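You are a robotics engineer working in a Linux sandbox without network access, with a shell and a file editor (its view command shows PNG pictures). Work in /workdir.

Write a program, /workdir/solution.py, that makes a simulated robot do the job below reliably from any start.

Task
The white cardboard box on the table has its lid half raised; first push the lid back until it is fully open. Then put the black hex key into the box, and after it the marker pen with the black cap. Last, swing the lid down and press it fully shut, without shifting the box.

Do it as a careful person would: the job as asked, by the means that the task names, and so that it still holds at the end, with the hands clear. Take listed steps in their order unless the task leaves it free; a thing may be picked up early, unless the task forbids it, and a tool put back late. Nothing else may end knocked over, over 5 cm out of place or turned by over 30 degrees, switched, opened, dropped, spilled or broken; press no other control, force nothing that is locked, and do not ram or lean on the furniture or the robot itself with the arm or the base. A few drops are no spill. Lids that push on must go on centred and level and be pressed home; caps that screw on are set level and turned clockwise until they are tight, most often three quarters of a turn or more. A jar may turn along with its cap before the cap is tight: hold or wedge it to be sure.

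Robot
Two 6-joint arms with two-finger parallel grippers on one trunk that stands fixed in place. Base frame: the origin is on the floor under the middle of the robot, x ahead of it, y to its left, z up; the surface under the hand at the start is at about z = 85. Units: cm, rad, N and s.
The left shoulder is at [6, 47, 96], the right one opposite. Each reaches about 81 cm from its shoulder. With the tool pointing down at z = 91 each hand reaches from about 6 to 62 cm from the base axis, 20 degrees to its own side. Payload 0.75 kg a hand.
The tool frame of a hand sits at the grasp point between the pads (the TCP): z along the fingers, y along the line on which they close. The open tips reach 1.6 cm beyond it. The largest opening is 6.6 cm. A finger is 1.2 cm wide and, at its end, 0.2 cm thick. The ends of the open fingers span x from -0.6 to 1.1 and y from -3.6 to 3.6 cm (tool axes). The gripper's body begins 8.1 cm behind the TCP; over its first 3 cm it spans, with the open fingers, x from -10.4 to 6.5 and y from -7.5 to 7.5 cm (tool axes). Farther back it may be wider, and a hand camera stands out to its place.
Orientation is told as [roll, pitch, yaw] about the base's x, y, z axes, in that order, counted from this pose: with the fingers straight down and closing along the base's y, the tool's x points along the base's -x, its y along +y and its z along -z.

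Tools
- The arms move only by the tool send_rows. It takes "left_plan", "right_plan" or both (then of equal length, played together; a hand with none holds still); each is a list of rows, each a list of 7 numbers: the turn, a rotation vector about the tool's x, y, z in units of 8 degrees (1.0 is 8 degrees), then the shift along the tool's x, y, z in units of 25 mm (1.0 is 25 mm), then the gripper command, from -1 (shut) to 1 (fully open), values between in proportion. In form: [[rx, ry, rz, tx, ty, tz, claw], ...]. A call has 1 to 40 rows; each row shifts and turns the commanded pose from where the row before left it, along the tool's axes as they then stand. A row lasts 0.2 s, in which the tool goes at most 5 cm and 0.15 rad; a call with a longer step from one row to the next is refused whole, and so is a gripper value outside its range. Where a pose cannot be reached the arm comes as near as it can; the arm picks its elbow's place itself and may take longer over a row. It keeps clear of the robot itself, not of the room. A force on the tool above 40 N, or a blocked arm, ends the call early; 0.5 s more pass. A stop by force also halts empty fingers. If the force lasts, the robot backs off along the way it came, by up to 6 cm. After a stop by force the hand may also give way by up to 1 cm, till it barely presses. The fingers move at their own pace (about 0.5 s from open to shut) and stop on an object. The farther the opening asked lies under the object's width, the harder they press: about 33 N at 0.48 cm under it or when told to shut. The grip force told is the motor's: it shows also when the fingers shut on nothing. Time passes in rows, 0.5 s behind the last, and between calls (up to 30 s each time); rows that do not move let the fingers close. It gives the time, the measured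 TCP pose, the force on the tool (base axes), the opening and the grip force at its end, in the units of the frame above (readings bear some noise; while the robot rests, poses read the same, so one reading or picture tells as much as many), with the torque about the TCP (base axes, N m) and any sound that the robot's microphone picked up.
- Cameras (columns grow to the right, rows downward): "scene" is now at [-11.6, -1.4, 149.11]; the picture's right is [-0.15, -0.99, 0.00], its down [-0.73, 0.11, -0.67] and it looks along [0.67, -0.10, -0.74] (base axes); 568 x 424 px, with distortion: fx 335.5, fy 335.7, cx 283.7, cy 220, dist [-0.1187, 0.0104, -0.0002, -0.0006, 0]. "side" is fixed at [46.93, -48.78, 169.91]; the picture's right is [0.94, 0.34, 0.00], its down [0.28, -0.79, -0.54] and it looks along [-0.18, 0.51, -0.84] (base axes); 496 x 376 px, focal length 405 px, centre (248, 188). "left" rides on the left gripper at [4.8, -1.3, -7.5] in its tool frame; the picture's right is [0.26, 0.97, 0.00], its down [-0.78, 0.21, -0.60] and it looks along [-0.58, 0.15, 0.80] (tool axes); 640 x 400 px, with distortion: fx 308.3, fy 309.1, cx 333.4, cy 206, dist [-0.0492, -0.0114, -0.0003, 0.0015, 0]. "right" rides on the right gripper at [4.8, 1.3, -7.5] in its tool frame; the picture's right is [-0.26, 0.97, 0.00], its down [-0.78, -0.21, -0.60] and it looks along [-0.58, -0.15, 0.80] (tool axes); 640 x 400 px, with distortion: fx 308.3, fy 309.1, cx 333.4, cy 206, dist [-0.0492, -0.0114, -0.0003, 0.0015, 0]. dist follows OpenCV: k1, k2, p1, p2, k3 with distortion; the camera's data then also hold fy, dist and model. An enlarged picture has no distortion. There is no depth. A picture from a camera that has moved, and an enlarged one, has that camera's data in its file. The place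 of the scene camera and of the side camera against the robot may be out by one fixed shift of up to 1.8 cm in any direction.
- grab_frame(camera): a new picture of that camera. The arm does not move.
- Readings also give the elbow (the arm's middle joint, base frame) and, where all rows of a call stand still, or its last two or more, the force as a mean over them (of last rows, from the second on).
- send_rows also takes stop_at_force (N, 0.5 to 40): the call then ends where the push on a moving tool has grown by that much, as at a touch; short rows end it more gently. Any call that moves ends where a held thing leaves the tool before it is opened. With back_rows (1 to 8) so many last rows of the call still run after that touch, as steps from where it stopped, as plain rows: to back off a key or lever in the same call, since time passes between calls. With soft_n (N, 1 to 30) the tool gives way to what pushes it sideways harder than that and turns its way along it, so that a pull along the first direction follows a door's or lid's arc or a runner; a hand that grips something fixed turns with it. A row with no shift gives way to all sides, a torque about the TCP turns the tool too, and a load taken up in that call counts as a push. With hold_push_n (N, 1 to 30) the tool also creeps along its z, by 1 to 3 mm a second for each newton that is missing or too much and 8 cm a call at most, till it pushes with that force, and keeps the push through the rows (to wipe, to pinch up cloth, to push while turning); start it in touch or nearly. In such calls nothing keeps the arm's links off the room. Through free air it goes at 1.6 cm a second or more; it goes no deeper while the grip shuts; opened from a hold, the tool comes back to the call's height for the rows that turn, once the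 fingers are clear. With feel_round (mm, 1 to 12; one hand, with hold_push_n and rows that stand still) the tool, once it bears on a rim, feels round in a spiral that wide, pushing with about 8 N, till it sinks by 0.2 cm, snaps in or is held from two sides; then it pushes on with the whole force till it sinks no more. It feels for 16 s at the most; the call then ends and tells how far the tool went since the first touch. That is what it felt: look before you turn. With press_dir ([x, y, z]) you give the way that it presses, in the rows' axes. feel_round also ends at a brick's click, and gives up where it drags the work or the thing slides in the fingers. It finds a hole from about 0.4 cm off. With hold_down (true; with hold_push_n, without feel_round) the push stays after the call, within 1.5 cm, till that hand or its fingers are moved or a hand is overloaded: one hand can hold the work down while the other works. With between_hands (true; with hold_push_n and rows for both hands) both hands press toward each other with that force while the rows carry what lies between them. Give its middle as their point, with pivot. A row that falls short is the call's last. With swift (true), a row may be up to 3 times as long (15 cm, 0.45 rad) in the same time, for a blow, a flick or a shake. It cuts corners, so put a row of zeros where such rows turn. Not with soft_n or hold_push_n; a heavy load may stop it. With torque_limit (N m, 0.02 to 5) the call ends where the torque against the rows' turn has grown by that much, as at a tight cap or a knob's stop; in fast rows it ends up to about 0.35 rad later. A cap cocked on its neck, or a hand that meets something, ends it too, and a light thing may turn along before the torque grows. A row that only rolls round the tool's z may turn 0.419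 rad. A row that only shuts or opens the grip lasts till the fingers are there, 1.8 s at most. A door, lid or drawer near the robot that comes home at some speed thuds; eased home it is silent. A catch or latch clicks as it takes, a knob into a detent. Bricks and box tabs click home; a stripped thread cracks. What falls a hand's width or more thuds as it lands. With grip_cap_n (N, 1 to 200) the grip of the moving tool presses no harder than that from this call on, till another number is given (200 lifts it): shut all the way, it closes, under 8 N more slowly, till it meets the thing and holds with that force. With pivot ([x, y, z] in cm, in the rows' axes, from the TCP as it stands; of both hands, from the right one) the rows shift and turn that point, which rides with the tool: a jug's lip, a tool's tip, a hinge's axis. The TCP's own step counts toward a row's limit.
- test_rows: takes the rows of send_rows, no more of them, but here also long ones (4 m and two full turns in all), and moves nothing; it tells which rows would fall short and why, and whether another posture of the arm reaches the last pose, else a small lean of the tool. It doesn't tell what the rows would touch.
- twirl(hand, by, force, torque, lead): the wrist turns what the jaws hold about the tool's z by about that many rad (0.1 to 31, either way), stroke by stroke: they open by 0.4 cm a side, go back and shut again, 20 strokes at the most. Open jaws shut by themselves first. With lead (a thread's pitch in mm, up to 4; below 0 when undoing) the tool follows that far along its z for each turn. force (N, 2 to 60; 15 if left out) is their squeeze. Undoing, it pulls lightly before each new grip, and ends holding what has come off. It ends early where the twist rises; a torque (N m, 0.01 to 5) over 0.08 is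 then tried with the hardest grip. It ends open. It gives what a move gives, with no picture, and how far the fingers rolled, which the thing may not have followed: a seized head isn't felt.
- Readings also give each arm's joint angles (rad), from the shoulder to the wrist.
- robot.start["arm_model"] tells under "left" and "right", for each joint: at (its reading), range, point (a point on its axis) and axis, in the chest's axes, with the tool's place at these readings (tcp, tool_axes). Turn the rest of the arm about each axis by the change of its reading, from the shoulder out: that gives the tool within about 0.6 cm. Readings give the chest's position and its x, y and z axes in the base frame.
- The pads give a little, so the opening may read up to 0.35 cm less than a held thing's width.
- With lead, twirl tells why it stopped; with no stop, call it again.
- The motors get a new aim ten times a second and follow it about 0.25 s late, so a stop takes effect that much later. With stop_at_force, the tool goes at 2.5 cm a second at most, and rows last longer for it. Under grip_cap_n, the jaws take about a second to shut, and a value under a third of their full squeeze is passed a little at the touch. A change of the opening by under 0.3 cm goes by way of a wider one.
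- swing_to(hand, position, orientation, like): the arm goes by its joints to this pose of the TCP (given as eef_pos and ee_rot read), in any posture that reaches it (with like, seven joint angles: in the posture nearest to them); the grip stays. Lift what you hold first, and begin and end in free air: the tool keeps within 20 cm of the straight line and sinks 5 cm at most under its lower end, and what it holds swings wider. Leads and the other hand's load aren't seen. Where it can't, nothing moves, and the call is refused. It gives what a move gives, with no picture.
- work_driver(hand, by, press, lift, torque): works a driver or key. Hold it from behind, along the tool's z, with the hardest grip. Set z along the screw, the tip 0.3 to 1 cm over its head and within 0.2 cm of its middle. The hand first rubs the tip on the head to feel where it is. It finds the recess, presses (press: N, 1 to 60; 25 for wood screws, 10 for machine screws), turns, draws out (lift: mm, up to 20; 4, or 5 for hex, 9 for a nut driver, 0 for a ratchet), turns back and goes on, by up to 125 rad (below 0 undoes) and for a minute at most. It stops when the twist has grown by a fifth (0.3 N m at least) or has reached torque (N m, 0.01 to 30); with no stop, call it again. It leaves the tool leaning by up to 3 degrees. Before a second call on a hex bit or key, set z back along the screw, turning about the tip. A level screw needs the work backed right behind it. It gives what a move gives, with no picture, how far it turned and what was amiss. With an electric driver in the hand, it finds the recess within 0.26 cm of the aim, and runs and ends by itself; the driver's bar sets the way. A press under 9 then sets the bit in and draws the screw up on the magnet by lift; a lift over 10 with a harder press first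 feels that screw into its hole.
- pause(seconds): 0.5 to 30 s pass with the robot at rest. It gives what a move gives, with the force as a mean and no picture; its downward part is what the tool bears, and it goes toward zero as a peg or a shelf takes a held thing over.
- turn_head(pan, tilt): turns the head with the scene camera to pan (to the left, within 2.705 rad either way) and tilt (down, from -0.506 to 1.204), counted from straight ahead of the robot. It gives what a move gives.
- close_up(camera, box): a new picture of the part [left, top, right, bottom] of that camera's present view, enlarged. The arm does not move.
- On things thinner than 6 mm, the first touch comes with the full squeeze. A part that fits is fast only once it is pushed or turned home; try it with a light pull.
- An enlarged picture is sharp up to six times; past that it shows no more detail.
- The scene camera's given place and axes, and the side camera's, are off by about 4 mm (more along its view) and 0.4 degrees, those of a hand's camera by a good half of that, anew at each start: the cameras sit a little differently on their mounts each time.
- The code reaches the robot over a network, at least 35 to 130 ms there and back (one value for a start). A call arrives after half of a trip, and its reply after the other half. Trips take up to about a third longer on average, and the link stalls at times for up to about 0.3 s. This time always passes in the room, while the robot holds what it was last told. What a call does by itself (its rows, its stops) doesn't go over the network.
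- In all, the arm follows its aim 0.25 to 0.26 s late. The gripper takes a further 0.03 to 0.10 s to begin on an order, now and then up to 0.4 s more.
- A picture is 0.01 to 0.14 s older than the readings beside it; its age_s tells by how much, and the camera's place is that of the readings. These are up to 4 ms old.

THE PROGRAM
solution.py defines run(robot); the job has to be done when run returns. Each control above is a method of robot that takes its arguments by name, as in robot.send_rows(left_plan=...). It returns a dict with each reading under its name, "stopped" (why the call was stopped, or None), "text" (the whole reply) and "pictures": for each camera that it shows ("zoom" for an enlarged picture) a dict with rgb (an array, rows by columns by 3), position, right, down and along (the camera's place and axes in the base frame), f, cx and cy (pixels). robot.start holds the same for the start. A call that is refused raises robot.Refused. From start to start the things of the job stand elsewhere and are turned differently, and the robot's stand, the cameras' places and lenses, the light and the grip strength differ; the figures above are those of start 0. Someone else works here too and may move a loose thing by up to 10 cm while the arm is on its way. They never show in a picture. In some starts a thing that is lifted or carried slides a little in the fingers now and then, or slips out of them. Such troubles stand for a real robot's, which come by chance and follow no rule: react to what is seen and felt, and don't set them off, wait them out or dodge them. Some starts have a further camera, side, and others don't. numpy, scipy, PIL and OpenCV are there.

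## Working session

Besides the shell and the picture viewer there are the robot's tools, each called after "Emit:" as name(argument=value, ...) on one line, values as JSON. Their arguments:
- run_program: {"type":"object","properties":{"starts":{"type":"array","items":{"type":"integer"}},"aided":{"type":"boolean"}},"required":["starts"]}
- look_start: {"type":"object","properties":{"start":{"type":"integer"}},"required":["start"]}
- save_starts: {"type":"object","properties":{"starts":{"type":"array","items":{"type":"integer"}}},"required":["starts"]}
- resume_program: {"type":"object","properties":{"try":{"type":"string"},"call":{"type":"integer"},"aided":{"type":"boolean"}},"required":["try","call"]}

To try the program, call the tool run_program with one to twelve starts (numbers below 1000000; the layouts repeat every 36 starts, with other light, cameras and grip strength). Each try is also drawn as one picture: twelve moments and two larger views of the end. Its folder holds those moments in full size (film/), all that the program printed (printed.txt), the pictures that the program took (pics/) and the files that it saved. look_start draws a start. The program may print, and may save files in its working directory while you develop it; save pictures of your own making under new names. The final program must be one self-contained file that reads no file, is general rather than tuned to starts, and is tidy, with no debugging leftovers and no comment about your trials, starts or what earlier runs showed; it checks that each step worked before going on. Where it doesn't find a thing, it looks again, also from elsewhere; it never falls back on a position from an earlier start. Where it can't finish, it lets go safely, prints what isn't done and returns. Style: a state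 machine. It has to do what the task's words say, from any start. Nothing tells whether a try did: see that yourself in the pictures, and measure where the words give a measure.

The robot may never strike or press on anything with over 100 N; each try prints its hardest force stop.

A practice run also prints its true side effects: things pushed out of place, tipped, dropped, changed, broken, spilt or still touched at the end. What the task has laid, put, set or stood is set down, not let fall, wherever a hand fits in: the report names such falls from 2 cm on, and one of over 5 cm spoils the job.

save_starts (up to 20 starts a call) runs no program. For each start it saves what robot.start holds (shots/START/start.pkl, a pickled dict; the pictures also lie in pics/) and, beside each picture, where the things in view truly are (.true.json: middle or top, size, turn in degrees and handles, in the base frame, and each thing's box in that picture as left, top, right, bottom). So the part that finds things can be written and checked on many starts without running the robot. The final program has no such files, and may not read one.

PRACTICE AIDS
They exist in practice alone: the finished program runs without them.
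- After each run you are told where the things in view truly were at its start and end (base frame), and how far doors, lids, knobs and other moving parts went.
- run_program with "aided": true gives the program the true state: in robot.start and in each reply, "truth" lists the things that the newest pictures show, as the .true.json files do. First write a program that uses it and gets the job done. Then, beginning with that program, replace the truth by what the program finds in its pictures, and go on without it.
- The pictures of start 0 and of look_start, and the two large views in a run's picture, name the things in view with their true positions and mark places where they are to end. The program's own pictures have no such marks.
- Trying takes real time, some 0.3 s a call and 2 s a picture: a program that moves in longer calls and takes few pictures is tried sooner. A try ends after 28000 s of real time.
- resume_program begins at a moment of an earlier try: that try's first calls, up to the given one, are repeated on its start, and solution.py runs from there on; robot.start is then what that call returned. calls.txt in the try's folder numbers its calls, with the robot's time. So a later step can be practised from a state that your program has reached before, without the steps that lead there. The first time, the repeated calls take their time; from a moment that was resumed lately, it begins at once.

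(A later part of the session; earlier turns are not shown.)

```bash
cd /workdir && cat src/d_fit.py src/e_kin.py src/f_shape.py
```

```text
class Evidence:
    """What a picture says about the box: its edges, and where the warm grey of card shows."""

    BINS = 8

    def __init__(self, view, expected=None):
        self.view = view
        self.light, self.warm, redness = view.tones(0.8)
        light, warm, redness = view.tones(2.0)
        clipped = grow(cv2.blur(view.rgb.max(axis=2), (3, 3)) >= 250, 1)
        bright = np.percentile(light[view.valid], 90)
        self.blind = grow(self.light < bright - 1.15, 3) | grow(~view.valid, 2)
        plain = ~self.blind & ~clipped & (light > bright - 0.6)
        plain &= np.abs(redness - np.median(redness[plain] if plain.any() else redness)) < 0.08
        around = plain if expected is None else plain & ~grow(expected.silhouette(view), 12)
        around = around if around.sum() > 500 else plain
        cool = np.percentile(warm[around], 45) if around.any() else 0.0
        neutral = np.abs(redness - np.median(redness[around] if around.any() else redness)) < 0.1
        card = np.clip((warm - cool - 0.025) / 0.04, 0, 1) * np.clip((cool + 0.3 - warm) / 0.05, 0, 1)
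        self.card = np.where(self.blind, 0.4, np.where(clipped, 0.1, card * neutral)).astype(np.float32)
        self.warm = cv2.GaussianBlur(self.warm, (0, 0), 1.0)
        self._edges = {}

    @staticmethod
    def strength(light_slope, warm_slope):
        slope = np.sqrt(light_slope ** 2 + (1.5 * warm_slope) ** 2)
        return slope ** 2 / (slope ** 2 + 0.018 ** 2)

    def edges(self, spread):
        """Edge strength for each direction of the normal, spread over some pixels."""
        if spread not in self._edges:
            slopes = [cv2.Sobel(image, cv2.CV_32F, *order, scale=0.125)
                      for image in (self.light, self.warm) for order in ((1, 0), (0, 1))]
            maps = []
            for angle in np.arange(self.BINS) * np.pi / self.BINS:
                c, s = np.cos(angle), np.sin(angle)
                across = self.strength(c * slopes[0] + s * slopes[1], c * slopes[2] + s * slopes[3])
                aligned = (c * slopes[0] + s * slopes[1]) ** 2 / (slopes[0] ** 2 + slopes[1] ** 2 + 1e-9)
                edge = cv2.GaussianBlur(np.where(self.blind, 0, across * aligned ** 3).astype(np.float32), (0, 0), 0.8)
                edge = cv2.dilate(edge, cv2.getStructuringElement(cv2.MORPH_ELLIPSE, (2 * spread + 1,) * 2))
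                maps.append(np.where(self.blind, 0.3, cv2.GaussianBlur(edge, (0, 0), 0.6 * spread)))
            self._edges[spread] = np.array(maps, np.float32)
        return self._edges[spread]

    def template(self, box, view, spacing):
        """Box-frame points to test a pose with: on visible edges, on the card and just off it."""
        points, directions = box.outline(spacing)
        seen = ~box.hides(points, box.to_local(view.position))
        grid = np.array(list(itertools.product((0.12, 0.37, 0.63, 0.88), (0.2, 0.8))))
        on_card = np.vstack([corner + grid @ (first, second) for corner, first, second in box.panels()[:6]])
        eye = box.to_local(view.position)
        side = np.cross(directions, points - eye)[seen]
        side /= np.linalg.norm(side, axis=1, keepdims=True)
        off_card = np.vstack([points[seen] + 1.2 * side, points[seen] - 1.2 * side])
        off_card = off_card[box.hides(2 * off_card - eye, eye) == 0]
        return points[seen], directions[seen], on_card, off_card

    def score(self, template, to_pixels, spread):
        """Rates many poses at once; to_pixels maps box-frame points to (pose, point, 2) pixels."""
        points, directions, on_card, off_card = template
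        view, edges = self.view, self.edges(spread)
        pixels = to_pixels(points)
        along = to_pixels(points + 0.3 * directions) - pixels
        bins = np.rint(np.arctan2(along[..., 0], -along[..., 1]) * self.BINS / np.pi).astype(int) % self.BINS
        u = np.clip(np.rint(pixels[..., 0]), 0, view.width - 1).astype(int)
        v = np.clip(np.rint(pixels[..., 1]), 0, view.height - 1).astype(int)
        edge = np.where(view.inside(pixels), edges[bins, v, u], 0.3).mean(axis=1)
        on = view.lookup(self.card, to_pixels(on_card), 0.4).mean(axis=1)
        off = view.lookup(self.card, to_pixels(off_card), 0.4).mean(axis=1) if len(off_card) else 0.4
        return edge + 0.5 * (on - off)


class Fit:
    """A box and a camera correction that explain a picture.

    The ten numbers are changes of the box's x, y, yaw and lid, then the camera's turn and shift.
    """

    def __init__(self, evidence, box, sigma, about=None):
        self.evidence, self.prior, self.sigma = evidence, box, np.maximum(np.array(sigma, float), 1e-5)
        self.about = evidence.view.position if about is None else about
        self.change = np.zeros(10)
        self.quality, self.seen, self.spread = 0.0, 0.0, self.sigma

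    def at(self, change):
        box = Box(*(self.prior.origin[:2] + change[:2]), self.prior.yaw + change[2], self.prior.lid + change[3])
        return box, self.evidence.view.moved(change[4:7], change[7:], self.about)

    @property
    def box(self):
        return self.at(self.change)[0]

    @property
    def view(self):
        return self.at(self.change)[1]

    def _pixels(self, changes, points, lid):
        """Pixels of box-frame points (made for this lid angle) under each of many changes."""
        view = self.evidence.view
        local = np.broadcast_to(points, (len(changes),) + points.shape).copy()
        on_lid = points[:, 2] > Box.HEIGHT + 0.2
        swing = Rotation.from_rotvec(np.outer(self.prior.lid + changes[:, 3] - lid, (-1, 0, 0))).as_matrix()
        local[:, on_lid] = (points[on_lid] - Box.HINGE) @ swing.transpose(0, 2, 1) + Box.HINGE
        yaw = Rotation.from_rotvec(np.outer(self.prior.yaw + changes[:, 2], UP)).as_matrix()
        origin = self.prior.origin + changes[:, :3] * (1, 1, 0) - changes[:, 7:] - self.about
        back = Rotation.from_rotvec(changes[:, 4:7]).as_matrix()
        return view.project((local @ yaw.transpose(0, 2, 1) + origin[:, None]) @ back + self.about)

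    def search(self, rng, spreads=(7, 7, 4, 4, 2, 2), count=1500):
        """Cross-entropy search over the prior."""
        mean, cover = self.change, np.diag(self.sigma ** 2)
        for step, spread in enumerate(spreads):
            box, view = self.at(mean)
            template = self.evidence.template(box, view, 2.0)
            changes = rng.multivariate_normal(mean, cover, count * (4 if step == 0 else 1))
            score = self.evidence.score(template, lambda points: self._pixels(changes, points, box.lid), spread)
            score -= 0.004 * ((changes / self.sigma) ** 2).sum(axis=1)
            best = changes[np.argsort(-score)[:50]]
            mean, cover = best[:20].mean(axis=0), 1.5 * np.cov(best.T) + np.diag((0.02 * self.sigma) ** 2)
        self.change = mean
        return self

    def _profiles(self, reach):
        """Visible edge points with their normals and the edge strength along those."""
        box, view = self.at(self.change)
        points, directions = box.outline(0.6)
        pixels = view.project(box.to_world(points))
        along = view.project(box.to_world(points + 0.3 * directions)) - pixels
        length = np.linalg.norm(along, axis=1)
        visible = ~box.hides(points, box.to_local(view.position))
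        keep = visible & (length > 0.3) & (view.lookup(self.evidence.blind, pixels, True) == 0)
        self.seen = keep.sum() / max(visible.sum(), 1)
        points, pixels, along = points[keep], pixels[keep], along[keep] / length[keep, None]
        if len(points) < 20:
            return None
        normals = along[:, ::-1] * (-1, 1)
        steps = np.arange(-reach - 0.5, reach + 0.75, 0.5)
        lines = pixels[:, None] + steps[None, :, None] * normals[:, None]
        light, warm = (sum(sample(image, lines + k * along[:, None]) for k in (-3, -1.5, 0, 1.5, 3)) / 5
                       for image in (self.evidence.light, self.evidence.warm))
        light, warm = light[:, 2:] - light[:, :-2], warm[:, 2:] - warm[:, :-2]
        slope = np.hypot(light, 1.5 * warm)
        peak = np.zeros_like(slope, bool)
        peak[:, 1:-1] = (slope[:, 1:-1] >= slope[:, :-2]) & (slope[:, 1:-1] > slope[:, 2:])
        peak &= view.lookup(self.evidence.blind, lines[:, 1:-1], True) == 0
        return points, pixels, normals, steps[1:-1], self.evidence.strength(light, warm) * peak

    def refine(self, widths=(5, 4, 3, 2.5, 2, 1.5, 1.5, 1.2)):
        """Pulls the model's edges onto the picture's."""
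        for width in widths:
            found = self._profiles(int(3 * width))
            if found is None:
                self.quality = 0.0
                return self
            points, pixels, normals, steps, strength = found
            pull = strength * np.exp(-0.5 * (steps / width) ** 2)
            weight, miss = pull.max(axis=1), steps[pull.argmax(axis=1)]
            nudged = self._pixels(self.change + 1e-4 * np.eye(10), points, self.box.lid)
            slopes = np.einsum("kni,ni->nk", nudged - pixels, normals) / 1e-4
            normal = slopes.T @ (weight[:, None] * slopes) / 4 + np.diag(self.sigma ** -2)
            self.change = self.change + np.linalg.solve(normal, slopes.T @ (weight * miss) / 4 - self.change / self.sigma ** 2)
        self.quality = weight.mean()
        self.spread = np.sqrt(np.diag(np.linalg.inv(normal)))
        return self

    def rating(self):
        box, view = self.at(self.change)
        template = self.evidence.template(box, view, 1.0)
        coarse = self.evidence.score(template, lambda points: view.project(box.to_world(points))[None], 1)[0]
        return self.quality + coarse - 0.004 * ((self.change / self.sigma) ** 2).sum()


def scan_for_box(evidence, lids):
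    """The likeliest poses of the box anywhere on the table, best first."""
    view, found = evidence.view, []
    xs, ys = np.meshgrid(np.arange(18, 80, 1.5), np.arange(-60, 60, 1.5))
    cells = np.c_[xs.ravel(), ys.ravel(), np.full(xs.size, TABLE)]
    probes = np.array(list(itertools.product((-3, 3), (-3, 3), (2, 7))))
    card = view.lookup(evidence.card, view.project(cells[:, None] + probes)).mean(axis=1)
    cells = cells[card > min(0.55, 0.8 * card.max())]
    blocks = np.floor(cells[:, :2] / 15).astype(int)
    for block in np.unique(blocks, axis=0):
        places = cells[(blocks == block).all(axis=1)]
        for lid, yaw in itertools.product(lids, np.radians(np.arange(0, 360, 8))):
            box = Box(*places.mean(axis=0)[:2], yaw, lid)
            score = evidence.score(evidence.template(box, view, 2.5),
                                   lambda points: view.project(points @ box.axes.T + places[:, None]), 3)
            found.append((score.max(), Box(*places[score.argmax(), :2], yaw, lid)))
    kept = []
    for _, box in sorted(found, key=lambda item: -item[0]):
        if all(np.linalg.norm(box.origin - other.origin) > 4 or abs(wrap(box.yaw - other.yaw)) > 0.3
               or box.lid != other.lid for other in kept):
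            kept.append(box)
    return kept[:5]
# ---------------------------------------------------------------- the arms

POINTING_DOWN = np.diag([-1.0, 1.0, -1.0])


class Pose:
    """A tool pose: the TCP, a yaw about the vertical, then a lean (the fingers' sideways angle in x and y)."""

    def __init__(self, position, yaw, lean=(0.0, 0.0)):
        self.position, self.yaw, self.lean = np.array(position, float), float(yaw), np.array(lean[:2], float)
        self.axes = rot([self.lean[1], -self.lean[0], 0.0]) @ rot_z(yaw) @ POINTING_DOWN

    @classmethod
    def from_axes(cls, position, axes, near_yaw=0.0):
        fingers = axes[:, 2]
        lean = unit(fingers[:2]) * np.arccos(np.clip(-fingers[2], -1, 1))
        upright = rot([-lean[1], lean[0], 0.0]) @ axes @ POINTING_DOWN
        return cls(position, near_yaw + wrap(np.arctan2(upright[1, 0], upright[0, 0]) - near_yaw), lean)

    def shifted(self, shift):
        return Pose(self.position + shift, self.yaw, self.lean)

    def placing(self, tool_point, target):
        """This orientation, with a point of the tool on a target."""
        return Pose(target - self.axes @ tool_point, self.yaw, self.lean)

    def toward(self, other, share):
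        return Pose(self.position + share * (other.position - self.position),
                    self.yaw + share * (other.yaw - self.yaw), self.lean + share * (other.lean - self.lean))

    def to_world(self, points):
        return np.asarray(points) @ self.axes.T + self.position

    def to_local(self, points):
        return (np.asarray(points) - self.position) @ self.axes

    def steps_to(self, other, shift, turn):
        """Poses on the way to another, the last being that one."""
        angle = np.hypot(other.yaw - self.yaw, np.linalg.norm(other.lean - self.lean))
        count = max(1, int(np.ceil(max(np.linalg.norm(other.position - self.position) / shift, angle / turn))))
        return [self.toward(other, (k + 1) / count) for k in range(count)]


class Reach:
    """Which tool poses an arm can take, elbow up and well inside its joint ranges."""

    def __init__(self, model, chest):
        points = np.array(model["point"]) + chest
        self.shoulder = points[1]
        self.upper = np.linalg.norm(points[3] - points[1])
        self.fore = np.linalg.norm(points[5] - points[3])
        self.hand = np.linalg.norm(np.array(model["tcp"]) + chest - points[5])
        self.range = np.array(model["range"])

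    def bearing(self, position):
        return np.arctan2(*(np.asarray(position) - self.shoulder)[1::-1])

    def slack(self, positions, axes):
        """Room left before the nearest limit, in cm of reach or tenths of a radian; negative is beyond it."""
        fingers = axes[..., 2]
        wrist = positions - self.hand * fingers - self.shoulder
        out, distance = np.hypot(wrist[..., 0], wrist[..., 1]), np.linalg.norm(wrist, axis=-1)
        bearing = np.arctan2(wrist[..., 1], wrist[..., 0])
        cosine = (self.fore ** 2 + distance ** 2 - self.upper ** 2) / (2 * self.fore * distance)
        slope = np.arctan2(out, wrist[..., 2]) + np.arccos(np.clip(cosine, -1, 1))
        fore = np.stack([np.sin(slope) * np.cos(bearing), np.sin(slope) * np.sin(bearing), np.cos(slope)], -1)
        side = np.stack([-np.sin(bearing), np.cos(bearing), 0 * bearing], -1)
        bend = np.arccos(np.clip((fore * fingers).sum(-1), -1, 1))
        wrist_axis = np.cross(fore, fingers)
        fore_roll = np.arctan2((np.cross(side, wrist_axis) * fore).sum(-1), (side * wrist_axis).sum(-1))
        tool_roll = np.arctan2((wrist_axis * axes[..., 0]).sum(-1), (wrist_axis * axes[..., 1]).sum(-1))
        limits = [self.upper + self.fore - 1.0 - distance, out - 12.0, 10 * (self.range[5, 1] - 0.05 - bend),
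                  10 * (bend - 0.3), 10 * (1.3 - np.abs(fore_roll)), 10 * (self.range[6, 1] - 0.15 - np.abs(tool_roll))]
        return np.min(limits, axis=0)

    def allows(self, pose, margin=0.0):
        return abs(pose.yaw - self.bearing(pose.position)) < np.pi and self.slack(pose.position, pose.axes) >= margin

    def leaned_out(self, pose, margin=0.5):
        """The pose, leaned away from the shoulder no more than it takes to be reached."""
        outward = heading(self.bearing(pose.position))[:2]
        for extra in np.arange(0, 1.3, 0.03):
            leaned = Pose(pose.position, pose.yaw, pose.lean + extra * outward)
            if self.allows(leaned, margin):
                return leaned
        return None
TIP = np.array([0.2, 0.0, 1.6])
FULL_OPENING = 6.6
CAMERA_AT = {"left": np.array([4.8, -1.3, -7.5]), "right": np.array([4.8, 1.3, -7.5])}


def finger_balls(opening, side):
    """Balls (x, y, z, radius) that fill one finger, in the tool frame."""
    # Sections along z: least and greatest x, inner and outer face from the pad's plane.
    sections = np.array([(-7.5, -2.1, 2.1, 0.5, 2.7), (-5.0, -2.85, 2.95, 0.45, 2.7),
                         (-3.3, -2.2, 2.4, 0.3, 2.4), (1.6, -0.35, 0.75, 0.0, 0.2)])
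    balls = []
    for z in (1.48, 1.2, 0.9, 0.5, 0.1, -0.4, -1.0, -1.7, -2.5, -3.3, -4.2, -5.0, -5.9, -6.8):
        low, high, inner, outer = (np.interp(z, sections[:, 0], sections[:, k]) for k in range(1, 5))
        radius = min((outer - inner) / 2, 0.6)
        for y in {inner + radius, outer - radius} if outer - inner > 1.3 else {(inner + outer) / 2}:
            for x in np.linspace(low + radius, high - radius, 3 if z > -2 else 4):
                balls.append((x, side * (opening / 2 + y), z, radius))
    return np.array(balls)


def body_balls():
    """Balls that fill the rail, the cameras and the wrist, in the tool frame."""
    rail = [(x, y, -8.4, 0.8) for x in (-1.5, 0, 1.5) for y in np.linspace(-6.8, 6.8, 13)]
    rail += [(x, y, -9.5, 0.8) for x in (-1.6, 1.6) for y in np.linspace(-6.8, 6.8, 7)]
    cameras = [(5.2, y, -8.6, 1.25) for y in (-1.3, 1.3)] + [(3.2, 0, -8.7, 1.2), (-3.3, 0, -9.6, 1.4)]
    cameras += [(-5.3, 0, -11.5, 1.8), (-8.0, -0.8, -11.3, 2.5), (-8.0, 0.8, -11.3, 2.5), (-9.6, 0, -10.0, 1.2)]
    wrist = [(-1.0, 0, -11.8, 2.8), (-0.5, 0, -15.5, 3.6), (0, 0, -19.5, 3.8)]
    return np.array(rail + cameras + wrist)


def hand_balls(opening):
    return np.vstack([finger_balls(opening, -1), finger_balls(opening, 1), body_balls()])
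```

```bash
cd /workdir && cat exp_base.py exp4.py dev.py tab.py mont.py; ls runs; cat runs/009_start0/out.txt | cut -c1-220 | head -80
```

```text
import pickle
class Arm:
    def __init__(self, robot, name):
        self.robot, self.name = robot, name
        self.reach = Reach(robot.start['arm_model'][name], np.array(robot.start['chest position']))
        self.update(robot.start); self.cmd=self.pose; self.claw=1.0
    def update(self, r):
        self.r=r
        p=np.array(r[self.name+'_eef_pos']); R=Rotation.from_euler('xyz', r[self.name+'_ee_rot']).as_matrix()@POINTING_DOWN
        self.pose=Pose.from_axes(p,R,self.reach.bearing(p))
    def go(self, poses, shift=3.0, turn=0.13, claw=None, hold=0, **kw):
        if claw is not None: self.claw=claw
        seq=[]; last=self.cmd
        for p in poses: seq+=last.steps_to(p,shift,turn); last=p
        seq+=[last]*hold
        while seq:
            rows=[]
            for p in seq[:40]:
                rows.append([*map(float,rot_vector(self.cmd.axes.T@p.axes)/np.radians(8)),*map(float,self.cmd.to_local(p.position)/2.5),self.claw]); self.cmd=p
            seq=seq[40:]
            r=self.robot.send_rows(**{self.name+'_plan':rows},**kw); self.update(r)
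            if r['stopped']: print('STOP',r['stopped'], r['text']); self.cmd=self.pose; break
        return r
    def err(self):
        return self.pose.position-self.cmd.position, np.degrees(rot_vector(self.pose.axes@self.cmd.axes.T))
np.set_printoptions(precision=2,suppress=True,linewidth=180)
def tbox(truth):
    T={t['name']:t for t in truth}; b=T['toy box']
    return Box(*b['centre'][:2],np.radians(b['yaw']),np.radians(T['box lid']['now'] if 'box lid' in T else 0))
def follow(a, poses, piece=2.0, log=None, bias=np.zeros(3)):
    """poses are true poses; bias = true - read"""
    last=a.pose.shifted(bias); seq=[]
    for p in poses: seq+=last.steps_to(p,0.7,0.06); last=p
    n=max(1,int(piece/0.7))
    for i in range(0,len(seq),n):
        off=np.clip(a.cmd.position-a.pose.position,-2,2)
        r=a.go([p.shifted(off-bias) for p in seq[i:i+n]])
        if log: log(r,seq[min(i+n,len(seq))-1])
def settle(a,p,bias=np.zeros(3),tol=.15):
    for k in range(6):
        e=p.position-bias-a.pose.position
        if np.linalg.norm(e)<tol: break
        a.go([Pose(a.cmd.position+e,p.yaw,p.lean)])
def poke(box,pose,u,r,side):
    out,inner=box.lid_axes(); n=box.axes@inner*side
    p=pose.placing(TIP,box.to_world(Box.HINGE+(u,0,0)+r*out))
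    B=hand_balls(0); offs=np.arange(6,-.01,-.05)
    g=box.gaps(p.to_world(B[:,:3])[None]+offs[:,None,None]*n,B[:,3],Box.COVER).min(axis=1)
    k=np.argmax(g<=0) if (g<=0).any() else -1
    return p.shifted(offs[k]*n),n
def run(robot):
    A={h:Arm(robot,h) for h in HANDS}; box=tbox(robot.start['truth']); F=open('out.txt','w'); d=np.radians; pics=[]
    for h in HANDS: A[h].go([Pose(A[h].reach.shoulder+(22,0,20),0)])
    sv=View(robot.grab_frame(camera='scene')['pictures']['scene'])
    def snap():
        c=sv.project(box.origin+(0,0,10)); g=robot.close_up(camera='scene',box=[int(c[0]-85),int(c[1]-64),int(c[0]+85),int(c[1]+64)])
        pics.append(dict(pic=g['pictures']['zoom'],truth=g['truth']))
    def log(r,p):
        T={t['name']:t for t in r['truth']}; b=T['toy box']
        print('want',box.to_local(p.to_world(TIP))-Box.HINGE,'err',a.pose.position+bias-p.position,'lid',T['box lid']['now'],'box',b['centre'],b['yaw'],b['tilt'],'F',r['left_contact_force'],[l for l in r['text'].split('\n') if 'sound' in l or 'click' in l or 'heard' in l],file=F,flush=True)
    a=A['left']; bias=np.array([-.2,.5,.3]); u=-4
    ori=Pose((0,0,0),d(-18),0.22*heading(d(-50))[:2])
    path=[poke(box.with_lid(d(x)),ori,u,np.interp(x,[75,150],[9.5,8]),1) for x in range(75,151,5)]
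    p0=path[0][0].shifted(2*path[0][1]); print([round(float(a.reach.slack(p.position,p.axes)),1) for p,n in path],file=F)
    a.go([p0.shifted((-3,0,6))],claw=-1); follow(a,[p0],4,log,bias); settle(a,p0,bias)
    follow(a,[p for p,n in path],1.5,log,bias); snap()
    pe,n=path[-1]
    for k in (.4,.8,1.2): follow(a,[pe.shifted(-k*n)],1.5,log,bias)
    snap()
    follow(a,[pe.shifted(4*n)],1.5,log,bias)
    for k in range(2): log(robot.pause(seconds=15),pe)
    snap()
    print('HOOK',file=F)
    ori=Pose((0,0,0),d(-108),0.3*heading(d(-108))[:2]+0.0*heading(d(-18))[:2]); u=-6.5
    hp=np.array([.2,3.3,-0.2]); hp[1]*=np.sign(ori.axes[:,1]@box.axes[:,1])
    def hook(x,back=0):
        b=box.with_lid(d(x)); return ori.placing(hp,b.to_world(Box.HINGE+(u,back,0)+Box.LID*b.lid_axes()[0]))
    path=[hook(x) for x in range(150,69,-5)]; print([round(float(a.reach.slack(p.position,p.axes)),1) for p in path],file=F)
    a.go([a.reach.leaned_out(hook(150,1.5).shifted((-2,0,6)))],claw=1); follow(a,[hook(150,1.5)],3,log,bias); settle(a,hook(150,1.5),bias); snap()
    pics.append(dict(pic=robot.grab_frame(camera='left')['pictures']['left'])); robot.grab_frame(camera='scene')
    follow(a,path,1.5,log,bias); snap()
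    follow(a,[hook(70,1.5),hook(70,1.5).shifted((0,0,5))],3,log,bias)
    print('SHUT',file=F)
    ori=Pose((0,0,0),d(-18),0.1*heading(d(-50))[:2]); u=-1
    path=[poke(box.with_lid(d(x)),ori,u,np.interp(x,[0,75],[9.8,9.]),-1) for x in range(70,-1,-5)]
    p0=path[0][0].shifted(2*path[0][1]); a.go([a.reach.leaned_out(p0.shifted((0,0,6)))],claw=-1); follow(a,[p0],3,log,bias)
    follow(a,[p for p,n in path],1.0,log,bias); snap()
    for k in range(6):
        r=a.go([a.cmd.shifted((0,0,-.3))]); log(r,path[-1][0])
    snap(); follow(a,[path[-1][0].shifted((0,0,8))],3,log,bias); log(robot.pause(seconds=10),p0); snap()
    pickle.dump(pics,open('log.pkl','wb'))
import json,cv2,numpy as np,glob,pickle,time,os,sys
for _f in sorted(glob.glob('/workdir/src/*.py')): exec(compile(open(_f).read(),_f,'exec'))
from mont import *
from tab import truth
np.set_printoptions(precision=2,suppress=True,linewidth=180)
def load(f):
    p=json.load(open(f.replace('.png','.json'))); p['rgb']=cv2.imread(f)[...,::-1]; return p
def start(s): return pickle.load(open(f'/workdir/shots/{s}/start.pkl','rb'))
def true_box(s):
    T=truth(s if os.path.exists(f'shots/{s}') else s%36); b=T['toy box'][0]
    return Box(*b['centre'][:2],np.radians(b['yaw']),np.radians(74.9))
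def draw(v,b,k=1,crop=False):
    im=cv2.resize(v.rgb[...,::-1],None,fx=k,fy=k,interpolation=cv2.INTER_CUBIC)
    P,D=b.outline(0.7); h=b.hides(P,b.to_local(v.position)); px=v.project(b.to_world(P[~h]))*k+(k-1)/2
    for p in px: cv2.circle(im,tuple(np.rint(np.clip(p,-9e3,9e3)).astype(int)),1,(0,0,255),-1)
    if crop:
        c=px.mean(0).astype(int); im=im[max(0,c[1]-crop):c[1]+crop,max(0,c[0]-crop):c[0]+crop]
    return im
import pickle,json,glob,os,sys
import numpy as np
def truth(s):
    T={}
    for f in glob.glob(f'shots/{s}/pics/*.true.json'):
        for t in json.load(open(f))['things']:
            T.setdefault(t['name'],[])
            if not any(t['centre']==u['centre'] for u in T[t['name']]): T[t['name']].append(t)
    return T
if __name__=='__main__':
  for s in sorted(int(x) for x in os.listdir('shots')):
    d=pickle.load(open(f'shots/{s}/start.pkl','rb'))
    T=truth(s)
    b=T['toy box'][0]; l=T['box lid'][0]; k=T.get('hex key',[None])[0]; m=T.get('marker pen',[None])[0]
    f=lambda t: (t['centre'],t['yaw'],t['size']) if t else None
    print(s,list(d['pictures']).count('side'),'box',f(b),'lid',l['now'],l['shut_open'],'key',f(k),'pen',f(m),[ (c['centre'],c['yaw']) for c in T.get('toy car',[]) if c['centre'][1]<30], sorted(set(T)-{'toy box','box lid','hex key','marker pen','toy car','car roof','front left wheel','front right wheel','rear left wheel','rear right wheel'}))
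import sys,cv2,numpy as np
def mont(files,out,cols=4,scale=1.0,labels=None):
    ims=[]
    for i,f in enumerate(files):
        im=cv2.imread(f) if isinstance(f,str) else f
        if im is None: im=np.zeros((100,100,3),np.uint8)
        im=cv2.resize(im,None,fx=scale,fy=scale,interpolation=cv2.INTER_AREA if scale<1 else cv2.INTER_CUBIC)
        if labels: cv2.putText(im,str(labels[i]),(5,20),0,0.7,(0,0,255),2)
        ims.append(im)
    h=max(i.shape[0] for i in ims); w=max(i.shape[1] for i in ims)
    rows=(len(ims)+cols-1)//cols
    M=np.zeros((rows*h,cols*w,3),np.uint8)
    for i,im in enumerate(ims):
        M[i//cols*h:i//cols*h+im.shape[0],i%cols*w:i%cols*w+im.shape[1]]=im
    cv2.imwrite(out,M)
003_start0
004_start19
004_start35
004_start8
005_start0
005_start36
006_start14
007_start14
008_start2
009_start0
[3.7, 2.8, 1.9, 1.1, 0.3, -0.5, -1.2, -1.9, -2.5, -3.1, -3.5, -4.0, -4.3, -4.5, -4.6, -4.7]
want [-3.89 -8.99 11.59] err [ 0.02 -0.32  0.52] lid 74.9 box [43.9, 7.6, 89.3] -108.0 0 F [3.1, -2.8, 8.0] []
want [-3.98 -7.41  8.54] err [ 0.01 -0.1  -0.09] lid 74.9 box [43.9, 7.6, 89.3] -108.0 0 F [2.3, -2.6, 8.0] []
want [-4.   -7.1   7.93] err [0.03 0.02 0.11] lid 74.9 box [43.9, 7.6, 89.3] -108.0 0 F [3.4, -2.9, 7.6] []
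want [-4.01 -5.79  8.32] err [-0.13  0.09 -0.67] lid 74.9 box [43.9, 7.6, 89.3] -108.0 0 F [-18.6, 15.6, -9.3] []
want [-4.   -4.7   8.62] err [-0.06  0.06 -0.09] lid 79.4 box [43.9, 7.6, 89.3] -108.0 0 F [-20.4, 18.1, -11.2] []
want [-4.   -3.77  8.92] err [ 0.   -0.09  0.05] lid 84.7 box [43.9, 7.6, 89.3] -108.0 0 F [-21.8, 18.4, -12.5] []
want [-4.   -2.83  9.12] err [ 0.04  0.05 -0.  ] lid 89.8 box [43.9, 7.6, 89.3] -108.0 0 F [-24.4, 17.7, -12.1] []
want [-4.   -1.9   9.23] err [ 0.02 -0.06 -0.03] lid 94.7 box [43.9, 7.6, 89.3] -108.0 0 F [-26.0, 20.3, -14.3] []
want [-4.   -0.98  9.24] err [ 0.06  0.04 -0.04] lid 99.2 box [43.9, 7.6, 89.3] -108.0 0 F [-24.9, 20.0, -13.4] []
want [-4.   -0.02  9.16] err [-0.25  0.02 -0.3 ] lid 102.0 box [43.9, 7.6, 89.3] -108.0 0 F [-11.5, 9.6, -3.8] []
want [-4.    0.94  8.97] err [-1.05  0.3   0.28] lid 102.0 box [43.9, 7.6, 89.3] -108.0 0 F [-4.3, 3.3, 1.4] []
want [-4.    1.86  8.68] err [-1.93  0.58  0.56] lid 102.0 box [43.9, 7.6, 89.3] -108.0 0 F [-6.2, 5.1, 0.9] []
want [-4.    2.77  8.3 ] err [-2.59  0.73 -0.33] lid 103.3 box [43.9, 7.6, 89.3] -108.0 0 F [-0.1, -0.7, 0.6] []
want [-4.    3.64  7.8 ] err [-3.15  0.84 -0.8 ] lid 107.1 box [43.9, 7.6, 89.3] -108.0 0 F [2.3, -2.3, -5.1] []
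want [-4.    4.44  7.23] err [-3.95  1.11 -0.43] lid 107.3 box [43.9, 7.6, 89.3] -108.0 0 F [3.8, -3.6, -4.6] []
want [-4.    5.22  6.52] err [-4.69  1.35  0.29] lid 107.3 box [43.9, 7.6, 89.3] -108.0 0 F [3.4, -3.6, -3.9] []
want [-4.    5.86  5.81] err [-4.76  1.43 -0.05] lid 111.3 box [43.9, 7.6, 89.3] -108.0 0 F [2.0, -2.3, -5.0] []
want [-4.    6.29  5.18] err [-4.98  1.63  0.67] lid 112.1 box [43.9, 7.6, 89.3] -108.0 0 F [-1.8, 0.8, -3.2] []
want [-4.    6.66  4.51] err [-5.01  1.51  1.33] lid 113.7 box [43.9, 7.6, 89.3] -108.0 0 F [-7.7, 5.8, 0.0] []
want [-4.    6.83  4.17] err [-4.9   1.42 -2.16] lid 150.0 box [43.9, 7.6, 89.3] -108.0 0 F [27.1, -23.0, 5.9] []
want [-3.88  2.87  2.41] err [-4.71  1.48  0.99] lid 150.0 box [43.9, 7.6, 89.3] -108.0 0 F [8.7, -8.1, -0.2] []
want [-3.91  4.06  2.82] err [-5.02  1.64  1.3 ] lid 150.0 box [43.9, 7.6, 89.3] -108.0 0 F [-23.3, 19.3, -9.2] []
want [-3.95  5.24  3.22] err [-5.    1.6  -0.06] lid 150.0 box [43.9, 7.6, 89.3] -108.0 0 F [-24.6, 20.2, -10.1] []
want [-3.98  6.43  3.62] err [-5.02  1.45  0.02] lid 150.0 box [43.9, 7.6, 89.3] -108.0 0 F [-26.7, 20.3, -10.5] []
want [-4.    7.03  3.83] err [-5.02  1.46 -0.04] lid 150.0 box [43.9, 7.6, 89.3] -108.0 0 F [-26.0, 18.6, -9.9] []
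want [-3.87  3.16  3.71] err [-4.75  1.47 -1.26] lid 150.0 box [43.9, 7.6, 89.3] -108.0 0 F [20.0, -15.8, 5.3] []
want [-3.91  4.52  3.64] err [-5.03  1.55  1.3 ] lid 150.0 box [43.9, 7.6, 89.3] -108.0 0 F [-23.8, 19.2, -10.7] []
want [-3.96  5.87  3.56] err [-5.01  1.61 -0.06] lid 150.0 box [43.9, 7.6, 89.3] -108.0 0 F [-25.4, 21.2, -9.8] []
want [-4.    7.23  3.48] err [-4.95  1.53  0.07] lid 150.0 box [43.9, 7.6, 89.3] -108.0 0 F [-25.7, 20.7, -9.6] []
want [-3.93  3.4   3.45] err [-4.7   1.46 -1.64] lid 150.0 box [43.9, 7.6, 89.3] -108.0 0 F [23.7, -19.2, 4.7] []
want [-3.96  4.74  3.34] err [-5.06  1.57  1.61] lid 150.0 box [43.9, 7.6, 89.3] -108.0 0 F [-23.3, 19.3, -10.0] []
want [-3.98  6.08  3.24] err [-4.96  1.47  0.04] lid 150.0 box [43.9, 7.6, 89.3] -108.0 0 F [-24.9, 20.0, -9.8] []
want [-4.    7.43  3.13] err [-5.01  1.44 -0.05] lid 150.0 box [43.9, 7.6, 89.3] -108.0 0 F [-25.4, 19.3, -8.6] []
want [-3.86  2.87  4.22] err [-4.63  1.51 -1.55] lid 150.0 box [43.8, 7.6, 89.3] -108.0 0 F [23.3, -18.3, 4.3] []
want [-3.91  3.53  5.36] err [-5.01  1.72  1.59] lid 150.0 box [43.8, 7.6, 89.3] -108.0 0 F [-23.1, 18.6, -11.3] []
want [-3.95  4.18  6.5 ] err [-4.93  1.65  0.02] lid 150.0 box [43.8, 7.6, 89.3] -108.0 0 F [-23.9, 20.1, -11.5] []
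want [-4.    4.83  7.64] err [-4.93  1.58  0.  ] lid 150.0 box [43.8, 7.6, 89.3] -108.0 0 F [-26.0, 20.3, -11.6] []
want [-4.    6.83  4.17] err [-6.83  2.2   3.47] lid 150.0 box [43.8, 7.6, 89.3] -108.0 0 F [-6.2, 3.9, -2.0] []
want [-4.    6.83  4.17] err [-6.83  2.2   3.47] lid 150.0 box [43.8, 7.6, 89.3] -108.0 0 F [-1.9, 2.6, -0.1] []
HOOK
[-5.9, -5.7, -5.5, -5.1, -4.8, -4.3, -3.8, -3.2, -2.6, -1.9, -1.2, -0.4, 0.4, 1.2, 2.1, 3.0, 3.9]
want [-6.62  0.93  8.62] err [-5.04  1.74  1.56] lid 150.0 box [43.8, 7.6, 89.3] -108.0 0 F [-16.8, 10.0, -9.0] []
want [-6.41  3.05  7.13] err [-5.07  1.65  0.05] lid 150.0 box [43.8, 7.6, 89.3] -108.0 0 F [-19.9, 11.5, -7.7] []
want [-6.21  5.17  5.65] err [-4.99  1.57 -0.05] lid 150.0 box [43.8, 7.6, 89.3] -108.0 0 F [-25.7, 14.6, -9.1] []
want [-6.02  7.28  4.19] err [-5.56  1.91 -0.04] lid 150.0 box [43.8, 7.6, 89.3] -108.0 0 F [-4.2, 1.0, 0.7] []
want [-5.97  7.81  3.83] err [-5.97  2.1   0.06] lid 150.0 box [43.8, 7.6, 89.3] -108.0 0 F [-1.9, -0.2, -1.2] []
want [-6.16  2.99  3.76] err [-41.4   14.7   -1.91] lid 150.0 box [43.7, 7.7, 89.3] -108.0 0 F [3.0, -4.8, 3.4] []
want [-6.09  4.32  3.79] err [-41.54  15.06   0.03] lid 150.0 box [43.7, 7.7, 89.3] -108.0 0 F [-6.1, 8.3, -8.3] []
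want [-6.01  5.65  3.82] err [-41.55  15.2    0.1 ] lid 150.0 box [43.7, 7.7, 89.3] -108.0 0 F [-6.2, 6.7, -8.6] []
want [-5.97  6.05  4.24] err [-41.41  15.12   0.02] lid 150.0 box [43.7, 7.7, 89.3] -108.0 0 F [-3.9, 7.4, -7.8] []
want [-5.97  5.5   5.03] err [-41.41  15.07  -0.42] lid 150.0 box [43.7, 7.7, 89.3] -108.0 0 F [2.1, -1.5, -10.0] []
want [-5.97  4.88  5.77] err [-41.41  14.99  -0.07] lid 150.0 box [43.7, 7.7, 89.3] -108.0 0 F [2.1, -1.4, -10.7] []
want [-5.97  4.19  6.46] err [-41.46  15.01  -0.05] lid 150.0 box [43.7, 7.7, 89.3] -108.0 0 F [2.2, -1.7, -9.8] []
want [-5.97  3.45  7.08] err [-41.5   15.03  -0.01] lid 150.0 box [43.7, 7.7, 89.3] -108.0 0 F [2.1, -2.6, -8.6] []
want [-5.97  2.66  7.63] err [-41.56  15.12  -0.05] lid 150.0 box [43.7, 7.7, 89.3] -108.0 0 F [2.2, -2.2, -10.0] []
want [-5.97  1.82  8.12] err [-41.58  15.    -0.03] lid 150.0 box [43.7, 7.7, 89.3] -108.0 0 F [2.1, -2.5, -10.1] []
want [-5.97  0.94  8.53] err [-41.6   15.     0.01] lid 150.0 box [43.7, 7.7, 89.3] -108.0 0 F [2.7, -3.3, -7.8] []
want [-5.97  0.03  8.86] err [-41.53  14.89   0.06] lid 150.0 box [43.7, 7.7, 89.3] -108.0 0 F [3.9, -5.9, -2.7] []
want [-5.97 -0.9   9.11] err [-41.62  14.81   0.14] lid 150.0 box [43.7, 7.7, 89.3] -108.0 0 F [3.3, -6.4, -1.2] []
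want [-5.97 -1.85  9.27] err [-41.68  14.69   0.18] lid 150.0 box [43.7, 7.7, 89.3] -108.0 0 F [3.9, -9.9, 5.6] []
want [-5.97 -2.82  9.36] err [-41.63  14.73  -0.08] lid 150.0 box [43.7, 7.7, 89.3] -108.0 0 F [2.2, -11.0, 5.9] []
want [-5.97 -3.78  9.36] err [-41.62  14.72   0.  ] lid 150.0 box [43.7, 7.7, 89.3] -108.0 0 F [2.3, -10.7, 5.6] []
want [-5.97 -4.75  9.27] err [-41.73  14.67  -0.02] lid 150.0 box [43.7, 7.7, 89.3] -108.0 0 F [1.5, -10.6, 6.8] []
want [-5.97 -5.7   9.11] err [-41.69  14.75  -0.08] lid 150.0 box [43.7, 7.7, 89.3] -108.0 0 F [0.7, -9.6, 7.4] []
want [-5.97 -6.63  8.86] err [-41.72  14.84  -0.05] lid 150.0 box [43.7, 7.7, 89.3] -108.0 0 F [0.4, -9.6, 8.0] []
want [-5.97 -7.1   8.71] err [-41.68  14.84  -0.03] lid 150.0 box [43.7, 7.7, 89.3] -108.0 0 F [0.9, -8.0, 8.4] []
want [ -7.11 -48.45   8.69] err [-29.88  10.33  -2.59] lid 150.0 box [43.7, 7.7, 89.3] -108.0 0 F [12.9, 1.3, -6.2] []
want [ -7.04 -45.69   8.69] err [-30.44  10.41  -1.74] lid 150.0 box [43.7, 7.7, 89.3] -108.0 0 F [-14.1, 0.0, 4.0] []
want [ -6.97 -42.92   8.69] err [-30.34  10.38  -1.36] lid 150.0 box [43.7, 7.7, 89.3] -108.0 0 F [-13.8, -0.6, 4.6] []
want [ -6.89 -40.16   8.69] err [-30.44  10.43  -1.  ] lid 150.0 box [43.7, 7.7, 89.3] -108.0 0 F [-13.4, -1.6, 3.9] []
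want [ -6.82 -37.39   8.69] err [-30.21  10.46  -0.89] lid 150.0 box [43.7, 7.7, 89.3] -108.0 0 F [-12.0, -1.8, 6.5] []
want [ -6.74 -34.63   8.7 ] err [-30.42  10.57  -0.66] lid 150.0 box [43.7, 7.7, 89.3] -108.0 0 F [-10.9, -3.1, 5.2] []
want [ -6.67 -31.86   8.7 ] err [-30.32  10.55  -0.45] lid 150.0 box [43.7, 7.7, 89.3] -108.0 0 F [-9.9, -2.5, 7.7] []
want [ -6.6 -29.1   8.7] err [-30.18  10.6   -0.29] lid 150.0 box [43.7, 7.7, 89.3] -108.0 0 F [-9.7, -3.5, 7.7] []
want [ -6.52 -26.33   8.7 ] err [-30.34  10.66  -0.09] lid 150.0 box [43.7, 7.7, 89.3] -108.0 0 F [-7.5, -5.0, 7.9] []
want [ -6.45 -23.57   8.7 ] err [-30.28  10.68  -0.01] lid 150.0 box [43.7, 7.7, 89.3] -108.0 0 F [-5.3, -6.3, 8.2] []
want [ -6.37 -20.8    8.7 ] err [-30.31  10.78  -0.01] lid 150.0 box [43.7, 7.7, 89.3] -108.0 0 F [-4.2, -2.5, 1.9] []
want [ -6.3  -18.04   8.7 ] err [-30.24  11.17   0.01] lid 150.0 box [43.7, 7.7, 89.3] -108.0 0 F [-0.3, 9.9, -7.7] []
want [ -6.23 -15.27   8.71] err [-30.34  11.21   0.1 ] lid 150.0 box [43.7, 7.7, 89.3] -108.0 0 F [-2.3, 9.1, -7.4] []
```

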